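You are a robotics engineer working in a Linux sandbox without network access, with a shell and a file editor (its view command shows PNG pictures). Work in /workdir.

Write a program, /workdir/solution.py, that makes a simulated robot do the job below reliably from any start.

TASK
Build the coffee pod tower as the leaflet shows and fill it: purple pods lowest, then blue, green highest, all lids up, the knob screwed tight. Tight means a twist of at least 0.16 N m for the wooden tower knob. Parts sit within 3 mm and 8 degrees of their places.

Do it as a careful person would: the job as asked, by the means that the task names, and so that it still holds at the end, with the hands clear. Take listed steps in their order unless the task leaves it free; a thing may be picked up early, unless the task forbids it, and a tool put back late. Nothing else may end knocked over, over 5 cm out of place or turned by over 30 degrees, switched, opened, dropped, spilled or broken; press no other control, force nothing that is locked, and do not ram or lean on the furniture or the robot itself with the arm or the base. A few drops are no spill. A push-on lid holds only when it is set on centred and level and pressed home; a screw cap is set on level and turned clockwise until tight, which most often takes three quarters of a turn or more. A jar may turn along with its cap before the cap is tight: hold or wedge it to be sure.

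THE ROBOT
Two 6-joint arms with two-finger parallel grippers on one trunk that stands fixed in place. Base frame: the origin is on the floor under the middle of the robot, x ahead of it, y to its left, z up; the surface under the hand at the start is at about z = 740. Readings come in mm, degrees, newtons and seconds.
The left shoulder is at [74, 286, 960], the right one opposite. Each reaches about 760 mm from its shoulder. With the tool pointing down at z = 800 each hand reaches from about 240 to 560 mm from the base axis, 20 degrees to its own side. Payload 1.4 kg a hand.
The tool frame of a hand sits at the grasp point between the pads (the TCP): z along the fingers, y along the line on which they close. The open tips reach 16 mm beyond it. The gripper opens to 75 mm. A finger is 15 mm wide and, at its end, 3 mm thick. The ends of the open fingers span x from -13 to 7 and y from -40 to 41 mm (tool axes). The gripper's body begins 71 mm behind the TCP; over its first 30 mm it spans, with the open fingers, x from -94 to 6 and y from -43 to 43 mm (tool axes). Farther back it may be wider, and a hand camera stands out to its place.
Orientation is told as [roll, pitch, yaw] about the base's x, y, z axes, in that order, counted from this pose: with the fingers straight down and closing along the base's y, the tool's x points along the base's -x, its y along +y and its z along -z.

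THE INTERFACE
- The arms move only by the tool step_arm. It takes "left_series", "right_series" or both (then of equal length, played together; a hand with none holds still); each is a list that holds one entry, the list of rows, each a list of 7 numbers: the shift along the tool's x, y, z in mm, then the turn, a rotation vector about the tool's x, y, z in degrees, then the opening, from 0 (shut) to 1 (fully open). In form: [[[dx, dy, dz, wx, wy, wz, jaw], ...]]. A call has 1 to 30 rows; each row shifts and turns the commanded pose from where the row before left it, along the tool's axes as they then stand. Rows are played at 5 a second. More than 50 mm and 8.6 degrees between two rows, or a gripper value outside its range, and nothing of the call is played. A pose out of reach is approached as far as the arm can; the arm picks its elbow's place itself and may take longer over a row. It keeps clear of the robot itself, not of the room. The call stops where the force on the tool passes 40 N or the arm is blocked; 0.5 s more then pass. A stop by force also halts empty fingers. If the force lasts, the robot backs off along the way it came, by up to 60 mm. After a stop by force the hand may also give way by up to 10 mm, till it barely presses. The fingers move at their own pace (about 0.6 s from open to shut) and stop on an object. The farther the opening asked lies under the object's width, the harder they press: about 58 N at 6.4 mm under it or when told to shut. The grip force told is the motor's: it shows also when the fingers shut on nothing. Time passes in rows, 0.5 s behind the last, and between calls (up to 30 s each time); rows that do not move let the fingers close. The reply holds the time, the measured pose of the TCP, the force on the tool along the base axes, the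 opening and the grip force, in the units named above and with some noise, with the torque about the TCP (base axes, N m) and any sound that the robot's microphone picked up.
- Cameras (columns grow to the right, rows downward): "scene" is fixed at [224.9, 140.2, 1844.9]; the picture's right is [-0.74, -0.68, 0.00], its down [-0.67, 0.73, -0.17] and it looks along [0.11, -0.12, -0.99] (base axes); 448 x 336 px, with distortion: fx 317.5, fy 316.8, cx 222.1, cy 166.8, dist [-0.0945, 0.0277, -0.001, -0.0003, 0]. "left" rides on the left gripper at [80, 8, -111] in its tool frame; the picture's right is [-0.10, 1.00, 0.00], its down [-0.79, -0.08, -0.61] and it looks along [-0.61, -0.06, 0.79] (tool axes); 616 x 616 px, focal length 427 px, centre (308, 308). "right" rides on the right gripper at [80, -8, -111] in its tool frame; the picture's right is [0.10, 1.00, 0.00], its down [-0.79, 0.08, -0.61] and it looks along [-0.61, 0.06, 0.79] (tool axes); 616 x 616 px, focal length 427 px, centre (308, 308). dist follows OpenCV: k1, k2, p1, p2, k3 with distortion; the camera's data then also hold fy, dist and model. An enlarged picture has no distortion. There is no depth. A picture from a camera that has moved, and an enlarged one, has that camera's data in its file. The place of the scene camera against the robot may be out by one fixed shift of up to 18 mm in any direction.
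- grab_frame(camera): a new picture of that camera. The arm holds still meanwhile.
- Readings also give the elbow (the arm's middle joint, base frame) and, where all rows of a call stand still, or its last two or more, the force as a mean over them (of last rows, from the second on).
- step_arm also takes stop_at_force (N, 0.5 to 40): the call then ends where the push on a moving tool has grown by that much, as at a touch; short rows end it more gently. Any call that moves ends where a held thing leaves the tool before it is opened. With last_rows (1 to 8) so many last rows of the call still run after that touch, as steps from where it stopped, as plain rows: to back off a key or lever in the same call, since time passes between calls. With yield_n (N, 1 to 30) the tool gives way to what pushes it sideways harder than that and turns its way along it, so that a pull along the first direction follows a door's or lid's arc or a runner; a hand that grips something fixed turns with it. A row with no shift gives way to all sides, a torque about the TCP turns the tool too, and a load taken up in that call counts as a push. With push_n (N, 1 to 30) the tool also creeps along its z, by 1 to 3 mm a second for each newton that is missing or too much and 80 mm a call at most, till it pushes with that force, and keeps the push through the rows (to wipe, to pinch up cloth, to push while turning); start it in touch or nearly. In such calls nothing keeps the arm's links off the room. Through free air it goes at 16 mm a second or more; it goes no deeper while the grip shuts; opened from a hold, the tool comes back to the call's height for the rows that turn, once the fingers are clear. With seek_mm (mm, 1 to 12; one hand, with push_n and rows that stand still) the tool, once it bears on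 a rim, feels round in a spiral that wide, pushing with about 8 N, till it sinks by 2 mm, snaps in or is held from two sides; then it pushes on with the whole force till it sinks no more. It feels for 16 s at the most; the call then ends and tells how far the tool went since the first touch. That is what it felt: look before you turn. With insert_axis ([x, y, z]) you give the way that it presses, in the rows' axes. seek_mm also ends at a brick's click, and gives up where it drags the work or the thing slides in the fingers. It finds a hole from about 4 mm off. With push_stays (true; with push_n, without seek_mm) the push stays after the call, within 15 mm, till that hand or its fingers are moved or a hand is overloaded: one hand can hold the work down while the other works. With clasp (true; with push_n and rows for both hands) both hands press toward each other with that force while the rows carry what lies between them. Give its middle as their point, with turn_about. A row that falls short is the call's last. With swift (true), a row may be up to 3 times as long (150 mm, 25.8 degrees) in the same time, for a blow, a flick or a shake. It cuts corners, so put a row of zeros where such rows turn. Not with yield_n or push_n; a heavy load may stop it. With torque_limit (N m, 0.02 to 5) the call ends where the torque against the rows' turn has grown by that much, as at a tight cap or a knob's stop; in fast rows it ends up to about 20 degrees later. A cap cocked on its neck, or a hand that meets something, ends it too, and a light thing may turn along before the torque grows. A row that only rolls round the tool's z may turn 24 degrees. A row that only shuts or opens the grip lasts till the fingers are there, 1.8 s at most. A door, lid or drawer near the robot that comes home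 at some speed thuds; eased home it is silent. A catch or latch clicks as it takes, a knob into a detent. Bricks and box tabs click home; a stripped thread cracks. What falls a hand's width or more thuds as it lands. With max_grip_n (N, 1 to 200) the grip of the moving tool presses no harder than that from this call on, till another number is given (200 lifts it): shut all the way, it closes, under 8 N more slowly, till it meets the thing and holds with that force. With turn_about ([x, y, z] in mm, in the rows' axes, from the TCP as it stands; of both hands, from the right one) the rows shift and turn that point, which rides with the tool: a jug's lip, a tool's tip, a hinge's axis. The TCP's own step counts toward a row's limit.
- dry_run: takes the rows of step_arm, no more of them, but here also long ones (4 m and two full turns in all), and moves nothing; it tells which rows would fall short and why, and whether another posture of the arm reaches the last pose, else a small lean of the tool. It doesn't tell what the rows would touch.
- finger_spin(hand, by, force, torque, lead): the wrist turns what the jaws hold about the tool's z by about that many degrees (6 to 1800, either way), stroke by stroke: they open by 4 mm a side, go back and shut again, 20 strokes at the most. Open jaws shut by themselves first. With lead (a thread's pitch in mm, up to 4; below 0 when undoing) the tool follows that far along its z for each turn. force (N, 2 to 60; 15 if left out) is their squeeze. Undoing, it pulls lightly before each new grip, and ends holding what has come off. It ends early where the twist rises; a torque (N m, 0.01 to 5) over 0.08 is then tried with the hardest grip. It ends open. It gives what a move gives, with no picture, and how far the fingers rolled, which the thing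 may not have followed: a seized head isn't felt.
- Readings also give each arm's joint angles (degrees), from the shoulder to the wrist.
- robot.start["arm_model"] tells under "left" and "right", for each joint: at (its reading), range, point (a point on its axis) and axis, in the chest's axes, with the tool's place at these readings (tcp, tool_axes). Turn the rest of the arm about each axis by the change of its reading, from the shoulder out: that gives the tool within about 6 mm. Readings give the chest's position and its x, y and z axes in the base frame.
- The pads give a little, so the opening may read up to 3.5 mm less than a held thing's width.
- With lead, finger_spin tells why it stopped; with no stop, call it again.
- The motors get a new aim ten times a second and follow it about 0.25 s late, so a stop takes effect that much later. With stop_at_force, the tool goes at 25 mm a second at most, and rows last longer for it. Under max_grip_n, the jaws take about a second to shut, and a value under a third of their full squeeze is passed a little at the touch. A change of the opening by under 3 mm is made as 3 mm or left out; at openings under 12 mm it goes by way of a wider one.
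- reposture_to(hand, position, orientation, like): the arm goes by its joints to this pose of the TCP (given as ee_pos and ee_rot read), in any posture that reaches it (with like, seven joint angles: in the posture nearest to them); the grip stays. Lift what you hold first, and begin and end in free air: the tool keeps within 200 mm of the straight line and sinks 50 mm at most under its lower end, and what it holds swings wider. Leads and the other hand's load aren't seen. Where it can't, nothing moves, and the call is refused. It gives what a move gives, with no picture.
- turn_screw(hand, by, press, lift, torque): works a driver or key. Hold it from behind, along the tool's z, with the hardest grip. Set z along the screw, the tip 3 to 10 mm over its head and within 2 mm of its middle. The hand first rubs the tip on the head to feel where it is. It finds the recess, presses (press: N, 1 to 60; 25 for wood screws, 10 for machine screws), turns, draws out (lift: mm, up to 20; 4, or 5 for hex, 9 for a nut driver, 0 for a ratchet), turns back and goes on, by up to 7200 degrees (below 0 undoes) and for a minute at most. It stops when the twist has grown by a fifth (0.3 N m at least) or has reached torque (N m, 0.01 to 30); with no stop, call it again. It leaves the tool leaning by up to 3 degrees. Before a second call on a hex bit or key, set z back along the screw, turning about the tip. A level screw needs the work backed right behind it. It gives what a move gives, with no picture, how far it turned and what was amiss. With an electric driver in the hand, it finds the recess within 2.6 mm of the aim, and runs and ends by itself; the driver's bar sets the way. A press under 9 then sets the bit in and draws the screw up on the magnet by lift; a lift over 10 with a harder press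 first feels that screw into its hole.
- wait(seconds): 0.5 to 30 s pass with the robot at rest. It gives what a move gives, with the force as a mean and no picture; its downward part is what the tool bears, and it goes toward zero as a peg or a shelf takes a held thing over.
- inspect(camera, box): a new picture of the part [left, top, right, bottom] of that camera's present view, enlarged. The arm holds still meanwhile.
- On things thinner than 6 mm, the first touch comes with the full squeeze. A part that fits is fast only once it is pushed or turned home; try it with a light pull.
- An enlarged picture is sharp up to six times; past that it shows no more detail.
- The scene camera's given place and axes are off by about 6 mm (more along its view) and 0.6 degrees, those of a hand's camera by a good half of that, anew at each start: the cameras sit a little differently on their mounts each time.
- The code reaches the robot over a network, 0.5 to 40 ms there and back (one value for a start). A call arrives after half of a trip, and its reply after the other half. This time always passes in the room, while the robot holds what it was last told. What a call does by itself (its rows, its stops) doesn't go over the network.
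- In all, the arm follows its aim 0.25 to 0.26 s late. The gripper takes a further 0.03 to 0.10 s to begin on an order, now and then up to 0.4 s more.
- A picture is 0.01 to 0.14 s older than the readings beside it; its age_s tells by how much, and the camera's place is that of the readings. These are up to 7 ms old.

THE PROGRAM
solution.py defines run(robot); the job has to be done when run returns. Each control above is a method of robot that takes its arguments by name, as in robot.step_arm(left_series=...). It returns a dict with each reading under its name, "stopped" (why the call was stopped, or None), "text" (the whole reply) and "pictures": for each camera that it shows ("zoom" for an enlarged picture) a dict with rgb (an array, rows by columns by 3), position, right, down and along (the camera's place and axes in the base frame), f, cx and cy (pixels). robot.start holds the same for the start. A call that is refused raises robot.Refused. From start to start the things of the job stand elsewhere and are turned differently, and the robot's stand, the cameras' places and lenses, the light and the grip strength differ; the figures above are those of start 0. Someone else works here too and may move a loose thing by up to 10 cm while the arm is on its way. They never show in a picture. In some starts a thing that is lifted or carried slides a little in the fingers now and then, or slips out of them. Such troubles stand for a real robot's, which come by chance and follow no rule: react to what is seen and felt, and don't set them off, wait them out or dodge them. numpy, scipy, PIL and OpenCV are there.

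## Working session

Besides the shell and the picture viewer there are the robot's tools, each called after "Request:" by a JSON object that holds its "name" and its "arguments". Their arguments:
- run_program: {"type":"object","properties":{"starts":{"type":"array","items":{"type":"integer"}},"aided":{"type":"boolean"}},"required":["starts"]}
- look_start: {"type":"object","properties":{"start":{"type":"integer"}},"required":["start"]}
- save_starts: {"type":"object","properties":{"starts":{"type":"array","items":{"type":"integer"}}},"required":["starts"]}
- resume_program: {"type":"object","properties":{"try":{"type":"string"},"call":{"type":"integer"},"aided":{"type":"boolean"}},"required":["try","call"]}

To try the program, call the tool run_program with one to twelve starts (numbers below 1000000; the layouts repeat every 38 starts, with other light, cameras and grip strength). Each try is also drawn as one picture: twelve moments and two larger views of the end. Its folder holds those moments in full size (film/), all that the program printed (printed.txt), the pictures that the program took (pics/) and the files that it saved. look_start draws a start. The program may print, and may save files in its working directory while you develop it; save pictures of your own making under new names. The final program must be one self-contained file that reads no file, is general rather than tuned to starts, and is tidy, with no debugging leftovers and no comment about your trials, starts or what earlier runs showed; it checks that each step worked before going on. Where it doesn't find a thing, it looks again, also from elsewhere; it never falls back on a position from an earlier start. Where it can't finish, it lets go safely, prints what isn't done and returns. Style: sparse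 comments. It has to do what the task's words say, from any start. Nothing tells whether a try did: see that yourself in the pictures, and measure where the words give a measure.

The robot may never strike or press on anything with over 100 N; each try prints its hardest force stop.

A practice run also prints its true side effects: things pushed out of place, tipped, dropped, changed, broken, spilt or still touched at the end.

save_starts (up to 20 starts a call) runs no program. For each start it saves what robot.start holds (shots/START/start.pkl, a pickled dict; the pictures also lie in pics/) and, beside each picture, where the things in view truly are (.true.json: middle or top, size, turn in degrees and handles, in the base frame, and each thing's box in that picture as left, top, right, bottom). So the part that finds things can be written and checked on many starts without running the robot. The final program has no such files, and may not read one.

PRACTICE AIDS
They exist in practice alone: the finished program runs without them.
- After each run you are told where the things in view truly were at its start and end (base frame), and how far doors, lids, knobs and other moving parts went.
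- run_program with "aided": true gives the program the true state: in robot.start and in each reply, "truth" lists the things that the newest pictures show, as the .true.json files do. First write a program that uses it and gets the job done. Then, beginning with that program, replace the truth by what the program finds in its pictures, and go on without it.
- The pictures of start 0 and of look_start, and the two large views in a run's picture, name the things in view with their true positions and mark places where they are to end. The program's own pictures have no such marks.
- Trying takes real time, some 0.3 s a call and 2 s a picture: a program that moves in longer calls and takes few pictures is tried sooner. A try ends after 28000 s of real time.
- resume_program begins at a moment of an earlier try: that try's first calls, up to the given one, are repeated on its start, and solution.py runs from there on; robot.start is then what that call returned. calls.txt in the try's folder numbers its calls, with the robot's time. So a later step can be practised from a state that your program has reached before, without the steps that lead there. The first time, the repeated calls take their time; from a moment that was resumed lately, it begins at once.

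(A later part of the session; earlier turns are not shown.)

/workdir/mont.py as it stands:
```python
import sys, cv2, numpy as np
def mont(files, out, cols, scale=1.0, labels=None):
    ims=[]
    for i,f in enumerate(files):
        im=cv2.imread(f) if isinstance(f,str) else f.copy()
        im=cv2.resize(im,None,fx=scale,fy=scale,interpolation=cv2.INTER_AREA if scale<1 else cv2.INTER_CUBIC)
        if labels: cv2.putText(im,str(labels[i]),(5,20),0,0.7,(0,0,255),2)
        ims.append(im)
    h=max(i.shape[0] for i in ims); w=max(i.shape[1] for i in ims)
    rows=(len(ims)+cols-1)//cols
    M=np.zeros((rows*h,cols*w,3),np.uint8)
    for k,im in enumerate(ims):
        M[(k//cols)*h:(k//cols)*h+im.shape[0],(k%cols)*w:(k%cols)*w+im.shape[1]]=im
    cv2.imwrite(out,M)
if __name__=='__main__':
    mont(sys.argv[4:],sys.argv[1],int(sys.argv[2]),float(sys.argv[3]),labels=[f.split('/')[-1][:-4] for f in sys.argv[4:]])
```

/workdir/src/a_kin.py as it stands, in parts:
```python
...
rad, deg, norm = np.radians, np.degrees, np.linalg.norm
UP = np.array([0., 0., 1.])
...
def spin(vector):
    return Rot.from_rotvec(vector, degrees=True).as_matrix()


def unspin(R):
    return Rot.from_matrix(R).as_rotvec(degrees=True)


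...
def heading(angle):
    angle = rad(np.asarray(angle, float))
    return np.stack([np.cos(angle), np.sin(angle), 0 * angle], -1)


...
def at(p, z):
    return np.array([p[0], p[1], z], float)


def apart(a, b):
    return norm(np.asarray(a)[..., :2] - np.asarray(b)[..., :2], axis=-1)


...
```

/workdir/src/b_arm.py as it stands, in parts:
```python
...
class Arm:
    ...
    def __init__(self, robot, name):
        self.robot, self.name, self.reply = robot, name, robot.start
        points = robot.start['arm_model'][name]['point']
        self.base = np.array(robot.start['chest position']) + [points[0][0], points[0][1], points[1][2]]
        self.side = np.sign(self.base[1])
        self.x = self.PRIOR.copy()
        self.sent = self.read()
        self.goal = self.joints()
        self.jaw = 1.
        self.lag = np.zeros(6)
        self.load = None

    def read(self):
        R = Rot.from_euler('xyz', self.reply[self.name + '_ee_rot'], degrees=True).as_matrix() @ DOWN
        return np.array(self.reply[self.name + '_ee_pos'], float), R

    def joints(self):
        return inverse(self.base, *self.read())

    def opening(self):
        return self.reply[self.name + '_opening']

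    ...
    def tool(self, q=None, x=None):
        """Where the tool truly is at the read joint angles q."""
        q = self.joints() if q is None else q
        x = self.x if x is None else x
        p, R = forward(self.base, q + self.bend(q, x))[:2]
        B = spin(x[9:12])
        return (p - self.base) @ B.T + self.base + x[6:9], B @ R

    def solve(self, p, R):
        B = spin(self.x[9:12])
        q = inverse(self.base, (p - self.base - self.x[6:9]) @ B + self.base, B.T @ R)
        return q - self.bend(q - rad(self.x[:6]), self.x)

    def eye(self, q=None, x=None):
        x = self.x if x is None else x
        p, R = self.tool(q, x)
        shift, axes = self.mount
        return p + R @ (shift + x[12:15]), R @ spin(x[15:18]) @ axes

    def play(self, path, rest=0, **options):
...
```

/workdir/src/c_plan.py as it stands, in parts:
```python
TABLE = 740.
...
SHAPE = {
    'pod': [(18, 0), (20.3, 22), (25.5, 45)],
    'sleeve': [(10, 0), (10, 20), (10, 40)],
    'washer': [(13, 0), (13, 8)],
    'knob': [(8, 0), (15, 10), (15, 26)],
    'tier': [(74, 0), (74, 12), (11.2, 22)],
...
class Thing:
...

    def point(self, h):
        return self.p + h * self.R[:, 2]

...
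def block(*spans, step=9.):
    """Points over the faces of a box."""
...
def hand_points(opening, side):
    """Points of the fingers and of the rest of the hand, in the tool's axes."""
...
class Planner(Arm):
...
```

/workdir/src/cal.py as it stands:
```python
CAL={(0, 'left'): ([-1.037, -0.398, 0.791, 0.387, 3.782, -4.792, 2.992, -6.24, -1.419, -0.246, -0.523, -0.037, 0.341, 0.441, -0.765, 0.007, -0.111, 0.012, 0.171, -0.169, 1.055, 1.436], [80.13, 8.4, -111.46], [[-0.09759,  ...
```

View /workdir/view/m.png

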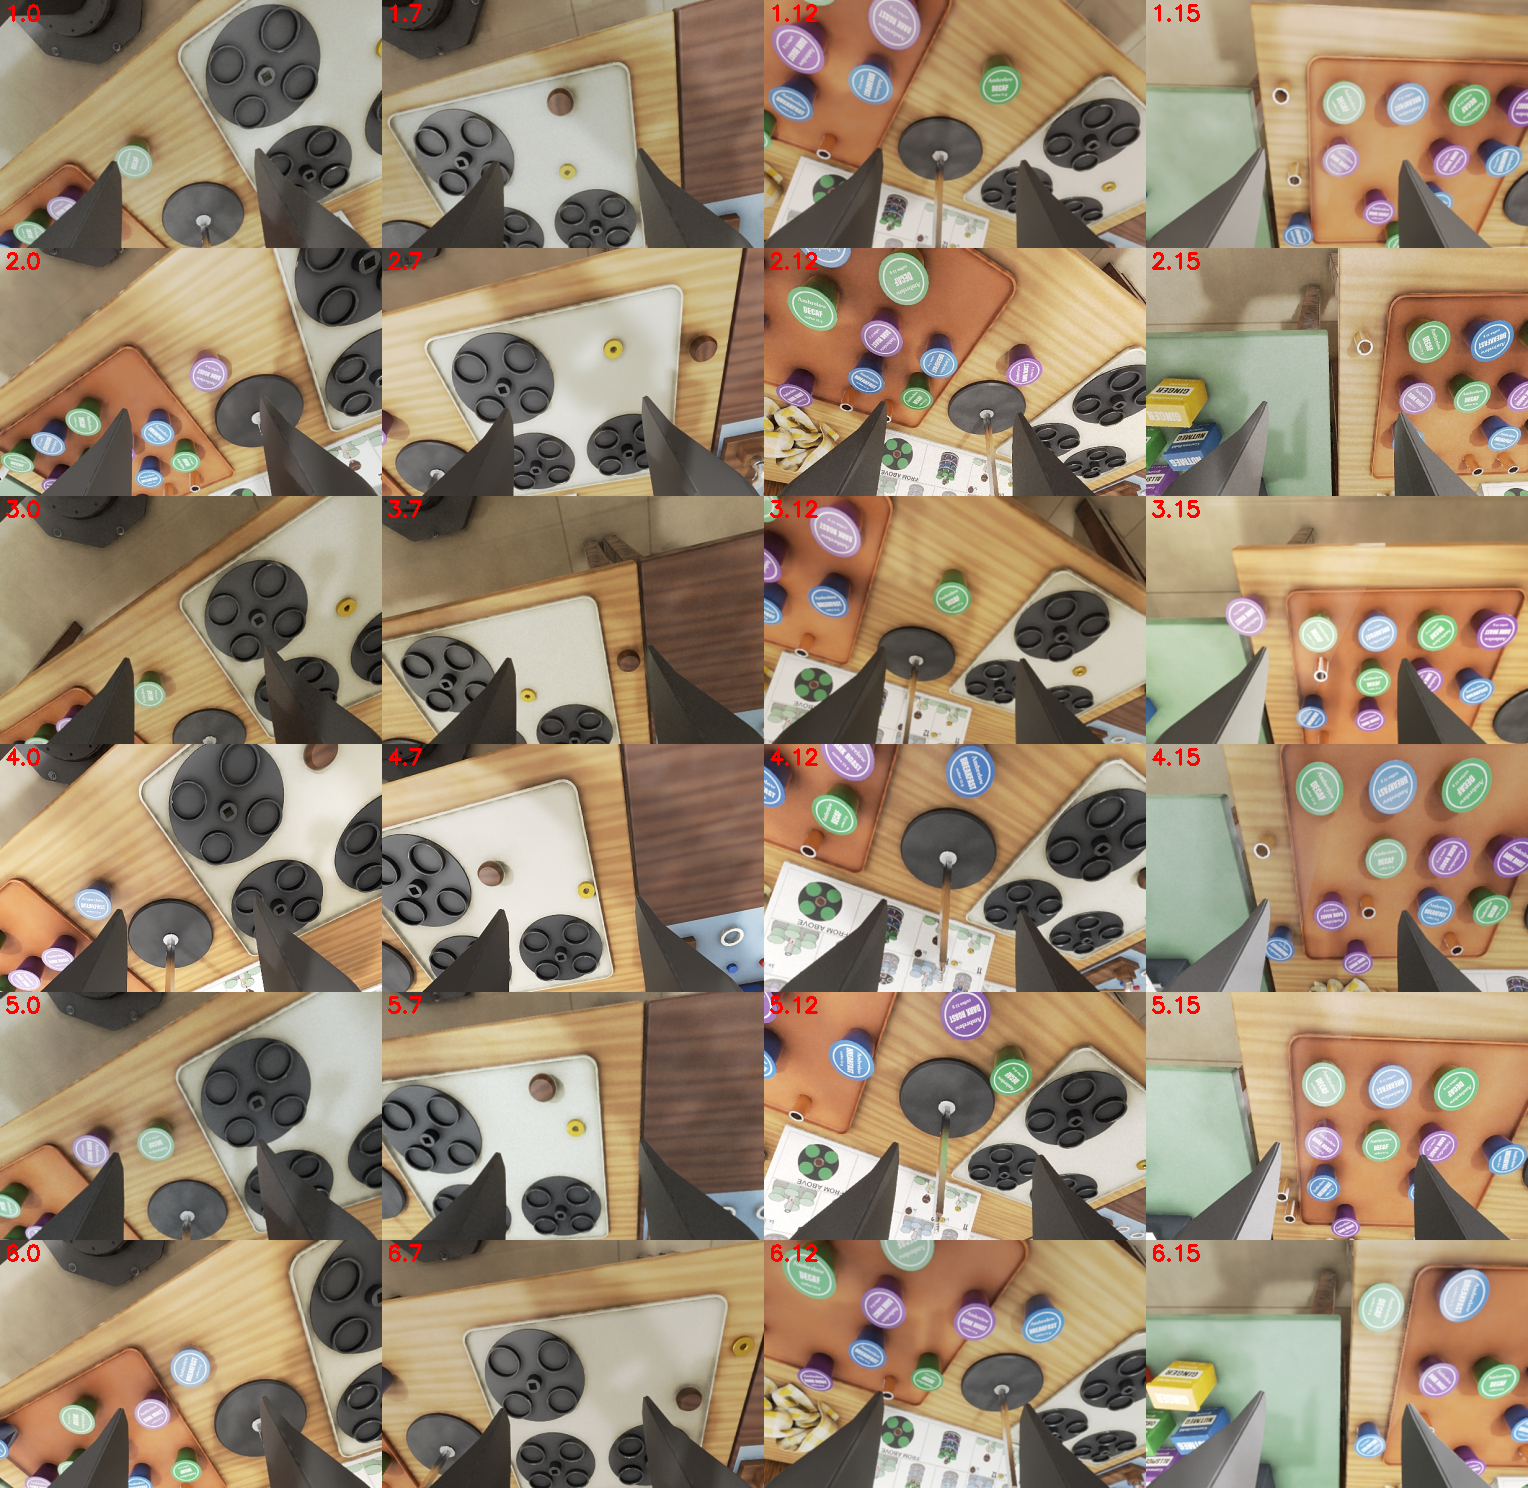

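```bash
cd /workdir; python - <<'E'
s=open('/workdir/src/c_plan.py').read()
s=s.replace("'knob': [(8, 0), (15, 10), (15, 26)],","'knob': [(11, 0), (14.5, 9), (17, 15), (17, 22), (14, 30)],")
s=s.replace("""    def point(self, h):""","""    def moved(self, p, R=None):
        return Thing(self.kind, p, self.R if R is None else R, self.colour)

    def point(self, h):""")
open('/workdir/src/c_plan.py','w').write(s)
s=open('/workdir/src/b_arm.py').read()
s=s.replace("""        self.goal = self.joints()
        self.jaw = 1.""","""        self.goal = self.joints()
        picture, (p, R) = robot.start['pictures'][name], self.sent
        axes = np.array([picture[key] for key in ('right', 'down', 'along')]).T
        self.mount = R.T @ (picture['position'] - p), spin(unspin(R.T @ axes))
        self.jaw = 1.""")
s=s.replace("""    def eye(self, q=None, x=None):
        x = self.x if x is None else x
        p, R = self.tool(q, x)
        shift, axes = self.mount
        return p + R @ (shift + x[12:15]), R @ spin(x[15:18]) @ axes
""","""    def lens(self, x=None):
        \"\"\"The camera's place and axes in the tool's frame.\"\"\"
        x = self.x if x is None else x
        return self.mount[0] + x[12:15], spin(x[15:18]) @ self.mount[1]

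    def eye(self, q=None, x=None):
        (p, R), (shift, axes) = self.tool(q, x), self.lens(x)
        return p + R @ shift, R @ axes
""")
open('/workdir/src/b_arm.py','w').write(s)
E
cat > src/d_see.py <<'E'


AREA = np.array([[130., -580.], [790., 840.]])
HUES = {'purple': 277., 'blue': 211., 'green': 138.}
RISE, FALL, EDGE, RIDGE = range(4)
SEAT, RING, PRINT = 50., 11.8, 20.35
# Radius and height of the circle by which each kind is spotted.
MARK = {'pod': (PRINT, 45), 'sleeve': (8.75, 40), 'washer': (13, 5), 'knob': (16.5, 21), 'disc': (74, 4)}


def seats(tier, h=0.):
    return tier.p + (SEAT * heading(np.arange(45, 360, 90)) + h * UP) @ tier.R.T


def contour(thing, eye):
    """Points, tangents, outward directions and sorts of the edges that show from eye, in the thing's frame."""
    eye = (eye - thing.p) @ thing.R
    parts = []

    def circle(middle, r, count, sort, side=0):
        out = heading(np.arange(count) * 360 / count)
        facing = out @ (eye - middle) / max(eye[2] - middle[2], 1)
        keep = (eye[2] > middle[2] + .15 * apart(eye, middle)) & ((facing > .25) if side > 0 else (facing < -.1) if side else np.ones(count, bool))
        parts.append((middle + r * out[keep], np.cross(UP, out[keep]), out[keep], np.full(keep.sum(), sort)))

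    def outline(profile, count, sort):
        skin = np.concatenate([r * heading(np.arange(0, 360, 5)) + h * UP for r, h in profile])
        middle = skin.mean(0)
        axes = np.linalg.svd((middle - eye)[None])[2]
        rays = (skin - eye) @ axes.T
        flat = np.float32(rays[:, 1:] / np.abs(rays[:, :1]))
        hull = cv2.convexHull(flat, returnPoints=False)[:, 0]
        hull = np.append(hull, hull[0])
        run = np.append(0, np.cumsum(norm(np.diff(flat[hull], axis=0), axis=1)))
        t = np.arange(count) * run[-1] / count
        points, ahead, behind = (np.stack([np.interp((t + d) % run[-1], run, c) for c in skin[hull].T], 1) for d in np.array([0, .2, -.2]) * t[1])
        along = (ahead - behind) / norm(ahead - behind, axis=1, keepdims=True)
        parts.append((points, along, (points - middle) / norm(points - middle, axis=1, keepdims=True), np.full(count, sort)))

    top = thing.height * UP
    if thing.kind == 'pod':
        circle(top, PRINT, 64, RIDGE)
        outline([(17.6, .5), (25.5, 44), (25.5, 45)], 40, EDGE)
    elif thing.kind == 'sleeve':
        circle(top, 7.5, 28, RISE)
        circle(top, 10, 28, FALL)
        outline(SHAPE['sleeve'], 36, EDGE)
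    elif thing.kind == 'washer':
        outline([(13, .4), (13, 7.6)], 48, EDGE)
        circle(top, 4.7, 16, EDGE)
    elif thing.kind == 'knob':
        outline(SHAPE['knob'][1:], 56, EDGE)
        circle(top, SHAPE['knob'][-1][0], 40, EDGE, 1)
    elif thing.kind == 'foot':
        outline([(74, 0), (74, 9)], 90, RISE)
        circle(15 * UP, 13, 32, FALL)
    else:
        outline([(74, 0), (74, 2.7)], 72, RISE)
        for seat in SEAT * heading(np.arange(45, 360, 90)) + RING * UP:
            circle(seat, 20, 32, RISE, -1)
            circle(seat, 22.5, 32, FALL, 1)
        circle(21.6 * UP, 11.2, 24, FALL, 1)
    return [np.concatenate(part) for part in zip(*parts)]


def votes(feature, valid, radius, blur, level, ridge=False):
    """How well each pixel is the middle of a circle that is higher inside, or of a bright ring."""
    feature = cv2.GaussianBlur(feature, (0, 0), blur)
    valid = cv2.erode(np.uint8(valid), np.ones((int(3 * blur) * 2 + 1,) * 2, np.uint8)).astype(np.float32)
    gy, gx = np.gradient(feature * blur / level)
    if ridge:
        (gxy, gxx), gyy = np.gradient(gx * blur), np.gradient(gy * blur, axis=0)
    pad, (rows, columns) = int(radius) + 1, feature.shape
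    score, count = np.zeros((2, rows + 2 * pad, columns + 2 * pad), np.float32)
    for c, s, _ in np.float32(heading(np.arange(32) * 360 / 32)):
        if ridge:
            main, cross = -(gxx * c * c + 2 * gxy * c * s + gyy * s * s), gxx * s * s - 2 * gxy * c * s + gyy * c * c
        else:
            main, cross = -(gx * c + gy * s), gy * c - gx * s
        x, y = pad - int(round(radius * c)), pad - int(round(radius * s))
        score[y:y + rows, x:x + columns] += valid * main / np.sqrt(1 + main * main + 4 * cross * cross)
        count[y:y + rows, x:x + columns] += valid
    return (score / np.maximum(count, 22))[pad:-pad, pad:-pad]


class View:
    def __init__(self, arm, picture):
        self.arm, self.q, self.opening = arm, arm.joints(), arm.opening()
        self.image = cv2.GaussianBlur(picture['rgb'].astype(np.float32), (0, 0), .7)
        self.f, self.c = picture['f'], np.array([picture['cx'], picture['cy']]) - .5
        self.settle()

    def settle(self):
        """Takes over the arm's present calibration."""
        self.p, self.R = self.arm.eye(self.q)
        p, R = self.arm.tool(self.q)
        fingers = hand_points(self.opening, self.arm.side)[0]
        plate = block((-60, 8), (-200, 200), (-66, -60), step=400)
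        self.free = np.ones(self.image.shape[:2], np.float32)
        self.free[:2] = self.free[:, :2] = self.free[:, -2:] = 0
        for part in (fingers[fingers[:, 1] > 0], fingers[fingers[:, 1] < 0], plate):
            self.hide(p + part @ R.T, 3 if self.arm.fitted else 10)
        self.free[int(self.project(p + R @ [8, 0, -60])[1]):] = 0

    def hide(self, points, margin=3):
        if ((points - self.p) @ self.R[:, 2]).min() > 5:
            hull = cv2.convexHull(np.int32(self.project(points)))
            cv2.fillConvexPoly(self.free, hull, 0)
            cv2.polylines(self.free, [hull], True, 0, 2 * margin)

    def project(self, points):
        local = (points - self.p) @ self.R
        return self.f * local[..., :2] / np.maximum(local[..., 2:], 1) + self.c

    def ray(self, uv):
        """Unit direction in the camera's axes."""
        ray = np.append((uv - self.c) / self.f, 1)
        return ray / norm(ray)

    def sample(self, uv, image=None):
        uv = np.float32(uv).reshape(-1, uv.shape[-2], 2)
        return cv2.remap(self.image if image is None else image, uv, None, cv2.INTER_LINEAR)

    def shows(self, points):
        return self.sample(self.project(points), self.free)[0] > .99

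    def flat(self, z, low, high, step):
        """The picture laid onto the level plane at z: its colours, where they are good, and their places."""
        points = np.stack(np.meshgrid(np.arange(low[0], high[0], step), np.arange(low[1], high[1], step), z), -1)[:, :, 0]
        uv = self.project(points)
        return self.sample(uv), (self.sample(uv, self.free) > .99) & (apart(points, self.p) < 2 * (self.p[2] - z)), points

    def spot(self, kind, base=TABLE + 2, near=None, within=120., least=.42):
        """Places at which the round mark of an upright thing of this kind seems to show, the best first."""
        radius, height = MARK[kind]
        step = 2.5 if kind == 'disc' else 1.25 if kind == 'pod' else 1.
        grid = np.stack(np.meshgrid(*(np.arange(a, b, 20) for a, b in AREA.T), base + height), -1).reshape(-1, 3)
        grid = grid[self.shows(grid) & (apart(grid, self.p) < 2 * (self.p[2] - base - height))]
        if near is not None:
            grid = grid[apart(grid, near) < within + radius + 15]
        if not len(grid):
            return []
        image, valid, points = self.flat(base + height, grid.min(0) - 30, grid.max(0) + 30, step)
        red, green, blue = np.moveaxis(np.log(image + 10), -1, 0)
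        if kind in ('pod', 'sleeve'):
            score = votes(np.minimum(np.minimum(red, green), blue), valid, radius / step, 1.2, .012, True)
        elif kind == 'washer':
            score = votes(green - blue, valid, radius, 1.5, .05)
        else:
            score = votes(-red - green, valid, radius / step, 1.6, .09)
        size = int(radius / step) | 1
        rows, columns = np.nonzero((score > least) & (score == cv2.dilate(score, np.ones((size, size), np.uint8))))
        found = [(score[i, j], at(points[i, j], base)) for i, j in zip(rows, columns)]
        return [p for _, p in sorted(found, key=lambda f: -f[0]) if near is None or apart(p, near) < within][:30]

    def edges(self, thing, reach):
        """The thing's contour points, and for each the nearest strong edge across it."""
        local, along, out, sort = contour(thing, self.p)
        points = thing.p + local @ thing.R.T
        uv = self.project(points)
        normal = (self.project(points + .1 * along @ thing.R.T) - uv)[:, ::-1] * [1, -1]
        normal /= norm(normal, axis=1, keepdims=True) + 1e-9
        normal *= np.sign(((self.project(points + .1 * out @ thing.R.T) - uv) * normal).sum(1, keepdims=True))
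        t = np.arange(-reach - 2.5, reach + 2.51, .5)
        lines = uv[:, None] + t[:, None] * normal[:, None]
        colours = self.sample(lines)
        shown = self.sample(lines[:, len(t) // 2 - 4:len(t) // 2 + 5], self.free).min(1) > .99
        slope, white = colours[:, 7:-3] - colours[:, 3:-7], colours.min(2)
        reply = np.choose(sort[:, None], [slope.mean(2), -slope.mean(2), norm(slope, axis=2) / 1.7, 2 * white[:, 5:-5] - white[:, :-10] - white[:, 10:]])
        reply *= self.sample(lines[:, 5:-5], self.free) > .99
        t, each = t[5:-5], np.arange(len(uv))
        peaks = np.where((reply[:, 1:-1] >= reply[:, :-2]) & (reply[:, 1:-1] > reply[:, 2:]), reply[:, 1:-1], 0)
        k = (peaks * np.exp(-(t[1:-1] / reach) ** 2)).argmax(1) + 1
        a, b, c = (reply[each, k + d] for d in (-1, 0, 1))
        offset = t[k] + np.clip(.25 * (a - c) / np.minimum(a - 2 * b + c, -1e-6), -.5, .5)
        return points, uv + offset[:, None] * normal, normal, shown, shown & (peaks[each, k - 1] > 4.5), offset, sort

    def fit(self, thing, spread, reaches=(5, 3, 2)):
        """The thing moved onto its edges; spread tells how far it may shift (mm) and turn (degrees)."""
        first, moved = thing, np.zeros(6)
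        weights = np.diag(1 / np.square(np.array(spread, float)))
        for reach in reaches:
            points, found, normal, _, good, _, sort = self.edges(thing, reach)
            if good.sum() < 8:
                break
            local, found, normal = (points[good] - thing.p) @ thing.R, found[good], normal[good]
            trust = np.where(sort[good] == EDGE, 1., 2.5)
            for _ in range(4):
                points, top = thing.p + local @ thing.R.T, thing.point(thing.height)
                miss = ((self.project(points) - found) * normal).sum(1)
                seen = (points - self.p) @ self.R
                pull = self.f * np.c_[normal / seen[:, 2:], -(normal * seen[:, :2]).sum(1) / seen[:, 2] ** 2] @ self.R.T
                slopes = np.c_[pull, rad(np.cross(points - top, pull))]
                weight = trust / (1 + (miss / (reach / 4)) ** 2)
                moved -= np.linalg.solve(slopes.T @ (slopes * weight[:, None]) + weights, slopes.T @ (weight * miss) + weights @ moved)
                R = spin(moved[3:]) @ first.R
                thing = first.moved(first.point(first.height) + moved[:3] - first.height * R[:, 2], R)
        return thing

    def match(self, thing):
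        """The shares of the thing's contour that are in view, and that agree with the picture, by sort of edge."""
        _, _, _, shown, good, offset, sort = self.edges(thing, 3)
        hit = good & (np.abs(offset) < .9)
        return shown.mean(), hit.sum() / max(shown.sum(), 1), [hit[sort == k].sum() / max(shown[sort == k].sum(), 6) for k in range(4)]

    def tint(self, thing, radii, height):
        """The middle colour on circles of the thing."""
        points = thing.p + np.concatenate([r * heading(np.arange(0, 360, 15)) + height * UP for r in radii]) @ thing.R.T
        colours = self.sample(self.project(points))[0][self.shows(points)]
        return np.median(colours, 0) if len(colours) else np.zeros(3)
E
sed -i 's/        self.load = None/        self.load = None\n        self.fitted = False/' src/b_arm.py
cat > off.py <<'E'
import pickle,sys,glob,time,os
for f in ('a_kin','b_arm','c_plan','d_see','e_map'):
    if os.path.exists(f'/workdir/src/{f}.py'): exec(compile(open(f'/workdir/src/{f}.py').read(),f'/workdir/src/{f}.py','exec'))
from mont import mont
np.set_printoptions(precision=2,suppress=True,linewidth=220)
class Rb: pass
def load(path):
    D=pickle.load(open(path,'rb')); r=Rb(); r.start=D['start']; A={h:Planner(r,h) for h in ('left','right')}; V=[]
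    for l in D['log']:
        a=A[l['arm']]; a.reply=l['reply']; v=View(a,l['pic']); v.truth=l['truth']; V.append(v)
    return D,A,V
def draw(v,things,scale=1.5,rows=430,col=(0,0,255),im=None):
    if im is None: im=cv2.resize(np.uint8(v.image[:rows,:,::-1]*(.6+.4*v.free[:rows,:,None])),None,fx=scale,fy=scale,interpolation=cv2.INTER_CUBIC)
    for t in things:
        P=t.p+contour(t,v.p)[0]@t.R.T
        for uv in v.project(P): cv2.circle(im,tuple(np.int32(np.clip((uv+.5)*scale-.5,-1e4,1e4)*16)),12,col,-1,cv2.LINE_AA,4)
    return im
E
cat > t.py <<'E'
from off import *
ims=[]
for s in (1,3,4):
    D,A,V=load(f'runs/015_start{s}/log.pkl')
    for i in (0,7,15):
        v=V[i]; im=np.uint8(v.image[:450,:,::-1]*(.6+.4*v.free[:450,:,None])).copy(); t0=time.time()
        for kind,col in dict(pod=(0,0,255),sleeve=(255,0,0),washer=(0,255,255),knob=(255,0,255),disc=(0,255,0)).items():
            for p in v.spot(kind):
                r,h=MARK[kind]; cv2.polylines(im,[np.int32(v.project(p+h*UP+r*heading(np.arange(0,360,10))))],True,col,1,cv2.LINE_AA)
        ims.append(im); print(time.time()-t0)
mont(ims,'view/m.png',3,.85)
E
OMP_NUM_THREADS=1 python t.py
```

```text
1.277052402496338
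1.1405229568481445
0.8761191368103027
1.079552412033081
0.8847622871398926
0.8969097137451172
1.1969635486602783
1.1322097778320312
0.8599936962127686
```

View /workdir/view/m.png

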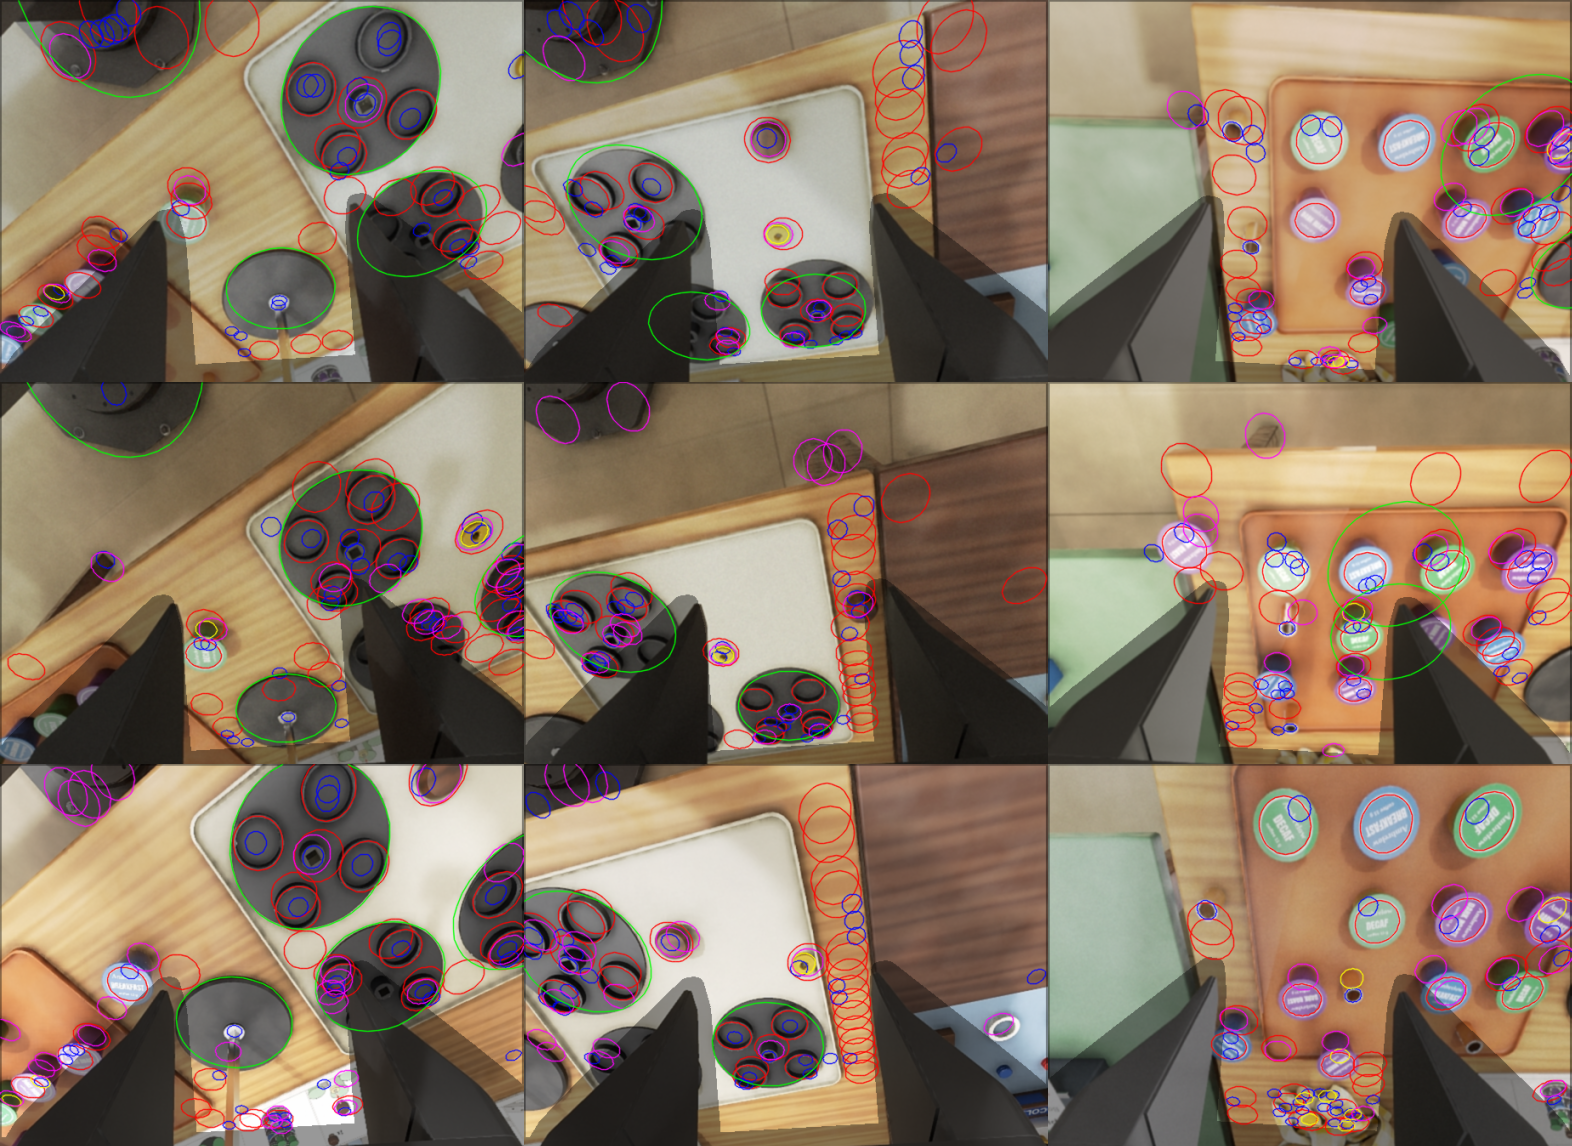

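```bash
cd /workdir && ls && cat mk.sh && wc -l src/*.py && cat src/a_kin.py src/b_arm.py
```

```text
__pycache__
an1.py
an2.py
an3.py
an4.py
an5.py
ba0left.pkl
ba0right.pkl
ba7left.pkl
ba7right.pkl
base.py
fit0.pkl
fit7.pkl
grip_views.pkl
k2.py
kin.py
mk.sh
mont.py
o0.txt
o7.txt
off.py
pics
runs
shots
solution.py
src
start0
t.py
view
vis.py
#!/bin/bash
cd /workdir; cat src/a_kin.py src/b_arm.py src/c_plan.py src/cal.py src/dev.py "$@" > solution.py; python -m py_compile solution.py
   95 src/a_kin.py
  133 src/b_arm.py
  180 src/c_plan.py
    1 src/cal.py
  210 src/d_see.py
   34 src/dev.py
   24 src/e1.py
   24 src/e2.py
   51 src/e3.py
   51 src/e3b.py
   24 src/e4.py
   14 src/e5.py
  841 total
import cv2
import numpy as np
from scipy.optimize import least_squares
from scipy.sparse.csgraph import dijkstra
from scipy.spatial.transform import Rotation as Rot

rad, deg, norm = np.radians, np.degrees, np.linalg.norm
UP = np.array([0., 0., 1.])
DOWN = np.diag([-1., 1., -1.])
LOW, HIGH = rad([-140, -88, -88, -178, -88, -118]), rad([140, 118, 85, -2, 88, 118])
UPPER, FORE, BEND, LINK = 264., np.hypot(245, 60), np.arctan2(245, 60), 74.
HAND = np.array([-44., 0., -166.3])


def turn(axis, angle):
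    angle = np.asarray(angle, float)
    i, j = (axis + 1) % 3, (axis + 2) % 3
    R = np.zeros(angle.shape + (3, 3))
    R[..., axis, axis] = 1
    R[..., i, i] = R[..., j, j] = np.cos(angle)
    R[..., j, i] = np.sin(angle)
    R[..., i, j] = -np.sin(angle)
    return R


def spin(vector):
    return Rot.from_rotvec(vector, degrees=True).as_matrix()


def unspin(R):
    return Rot.from_matrix(R).as_rotvec(degrees=True)


def aim(yaw, tilt=0.):
    """Tool axes with a level closing line; a negative tilt points the fingers outward."""
    return turn(2, rad(yaw)) @ turn(1, rad(tilt)) @ DOWN


def heading(angle):
    angle = rad(np.asarray(angle, float))
    return np.stack([np.cos(angle), np.sin(angle), 0 * angle], -1)


def bearing(v):
    return deg(np.arctan2(v[..., 1], v[..., 0]))


def wrap(angle, period=360.):
    return (angle + period / 2) % period - period / 2


def at(p, z):
    return np.array([p[0], p[1], z], float)


def apart(a, b):
    return norm(np.asarray(a)[..., :2] - np.asarray(b)[..., :2], axis=-1)


def forward(base, q):
    """Tool pose, the points of joints 2 to 5 and the wrist's axes."""
    a, b, c, d, e, g = np.moveaxis(q, -1, 0)
    out = heading(deg(a))

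    def lean(t):
        return np.sin(t)[..., None] * out + np.cos(t)[..., None] * UP

    shoulder = base + 20 * out
    elbow = shoulder + UPPER * lean(b)
    knuckle = elbow + FORE * lean(b + c + BEND)
    wrist = knuckle - LINK * lean(b + c + d)
    W = turn(2, a) @ turn(1, b + c + d) @ turn(0, e)
    R = W @ turn(2, g)
    return wrist + R @ HAND, R @ DOWN, np.stack([shoulder, elbow, knuckle, wrist], -2), W


def inverse(base, p, R):
    R = R @ DOWN
    w = p - R @ HAND - base
    a = np.arctan2(w[..., 1], w[..., 0])
    M = turn(2, -a) @ R
    s = np.arctan2(M[..., 0, 2], M[..., 2, 2])
    e = -np.arcsin(np.clip(M[..., 1, 2], -1, 1))
    g = np.arctan2(M[..., 1, 0], M[..., 1, 1])
    r = np.hypot(w[..., 0], w[..., 1]) - 20 + LINK * np.sin(s)
    z = w[..., 2] + LINK * np.cos(s)
    with np.errstate(invalid='ignore'):
        k = np.arccos((r * r + z * z - UPPER ** 2 - FORE ** 2) / (2 * UPPER * FORE))
    b = np.arctan2(r, z) - np.arctan2(FORE * np.sin(k), UPPER + FORE * np.cos(k))
    return np.stack([a, b, k - BEND, s - b - k + BEND, e, g], -1)


def slack(q):
    """Degrees left to the nearest joint limit."""
    return np.nan_to_num(deg(np.minimum(q - LOW, HIGH - q)).min(-1), nan=-99.)


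class Trouble(Exception):
    pass


class Arm:
    # Joint offsets, base shift, base tilt, camera shift, camera turn, sag of joints 2 to 5.
    PRIOR = np.array([0] * 6 + [3.5, 0, -2, 0, -1, 0] + [0] * 6 + [.16, -.18, 1.15, 1.4])
    SPREAD = np.array([1.5, 1.5, 1.5, 1.5, 4, 4, 4, 5, 4, .5, .8, .3, 3, 3, 3, .4, .4, .4, .1, .1, .25, .4])

    def __init__(self, robot, name):
        self.robot, self.name, self.reply = robot, name, robot.start
        points = robot.start['arm_model'][name]['point']
        self.base = np.array(robot.start['chest position']) + [points[0][0], points[0][1], points[1][2]]
        self.side = np.sign(self.base[1])
        self.x = self.PRIOR.copy()
        self.sent = self.read()
        self.goal = self.joints()
        picture, (p, R) = robot.start['pictures'][name], self.sent
        axes = np.array([picture[key] for key in ('right', 'down', 'along')]).T
        self.mount = R.T @ (picture['position'] - p), spin(unspin(R.T @ axes))
        self.jaw = 1.
        self.lag = np.zeros(6)
        self.load = None
        self.fitted = False

    def read(self):
        R = Rot.from_euler('xyz', self.reply[self.name + '_ee_rot'], degrees=True).as_matrix() @ DOWN
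        return np.array(self.reply[self.name + '_ee_pos'], float), R

    def joints(self):
        return inverse(self.base, *self.read())

    def opening(self):
        return self.reply[self.name + '_opening']

    def force(self):
        return np.array(self.reply[self.name + '_force'])

    def bend(self, q, x):
        """True minus read joint angles."""
        p, R, points, W = forward(self.base, q + rad(x[:6]))
        lever = (p + R @ [-35, 0, -120])[..., None, :] - points
        pitch = heading(deg(q[..., 0]) + 90)
        axes = np.stack([pitch, pitch, pitch, W[..., 0]], -2)
        moment = (np.cross(lever, -UP) * axes).sum(-1) / 100
        extra = np.zeros(q.shape)
        extra[..., 1:5] = moment * x[18:22]
        return rad(x[:6] + extra)

    def tool(self, q=None, x=None):
        """Where the tool truly is at the read joint angles q."""
        q = self.joints() if q is None else q
        x = self.x if x is None else x
        p, R = forward(self.base, q + self.bend(q, x))[:2]
        B = spin(x[9:12])
        return (p - self.base) @ B.T + self.base + x[6:9], B @ R

    def solve(self, p, R):
        B = spin(self.x[9:12])
        q = inverse(self.base, (p - self.base - self.x[6:9]) @ B + self.base, B.T @ R)
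        return q - self.bend(q - rad(self.x[:6]), self.x)

    def lens(self, x=None):
        """The camera's place and axes in the tool's frame."""
        x = self.x if x is None else x
        return self.mount[0] + x[12:15], spin(x[15:18]) @ self.mount[1]

    def eye(self, q=None, x=None):
        (p, R), (shift, axes) = self.tool(q, x), self.lens(x)
        return p + R @ shift, R @ axes

    def play(self, path, rest=0, **options):
        """Sends the arm through the joint angles in path; returns why it stopped early, if it did."""
        rows, (p0, R0) = [], self.sent
        for q in path:
            if slack(q) < 0:
                raise Trouble('a pose is out of reach')
            p, R = forward(self.base, q + self.lag)[:2]
            shift, twist = p - p0, unspin(R0.T @ R)
            n = int(max(norm(shift) / 48, norm(twist) / 8.4)) + 1
            for k in range(n):
                rows.append([*((R0 @ spin(twist * k / n)).T @ shift / n).tolist(), *(twist / n).tolist(), self.jaw])
            p0, R0 = p, R
        rows += [[0.] * 6 + [self.jaw]] * rest
        for k in range(0, len(rows), 30):
            self.reply = self.robot.step_arm(**{self.name + '_series': [rows[k:k + 30]]}, **options)
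            why = self.reply['stopped'] or ('out of reach' in self.reply['text'] and 'out of reach')
            if why:
                self.restart()
                return why
        self.sent = p0, R0
        if len(path):
            self.goal = path[-1]

    def restart(self):
        self.sent, self.goal, self.lag = self.read(), self.joints(), np.zeros(6)

    def anchor(self):
        """Gives the arm its present pose outright, so that the commanded pose is known again."""
        self.restart()
        told = {key: self.reply[f'{self.name}_{key}'] for key in ('ee_pos', 'ee_rot', 'joint angles')}
        self.reply = self.robot.reposture_to(hand=self.name, position=told['ee_pos'], orientation=told['ee_rot'], like=told['joint angles'])

    def line(self, p, R, step=25., start=None):
        p0, R0 = start or self.tool(self.goal)
        twist = unspin(R0.T @ R)
        t = np.linspace(0, 1, int(max(norm(p - p0) / step, norm(twist) / (step / 4))) + 2)[1:, None]
        return self.solve(p0 + t * (p - p0), R0 @ spin(t * twist))

    def go(self, p, R, step=25., **options):
        return self.play(self.line(np.asarray(p, float), R, step), **options)

    def swing(self, q, **options):
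        t = np.linspace(0, 1, int(deg(np.abs(q - self.goal)).max() / 5) + 2)[1:, None]
        self.lag = np.zeros(6)
        return self.play(self.goal + t * (q - self.goal), **options)

    def trim(self, within=.4, tries=6):
        """Works off what friction leaves between the goal and the readings."""
        for _ in range(tries):
            (p, R), (p1, R1) = self.tool(self.goal), self.tool()
            if apart(p, p1) < within and abs(p[2] - p1[2]) < 2.5 * within and norm(unspin(R.T @ R1)) < 1.5 * within:
                return True
            self.lag = self.lag + .55 * (self.goal - self.joints())
            self.play([self.goal])
        return False

    def grip(self, width, force=None):
        self.jaw = float(np.clip(width / 75., 0, 1))
        self.play([], rest=2, **({} if force is None else {'max_grip_n': force}))
        return self.opening()
```

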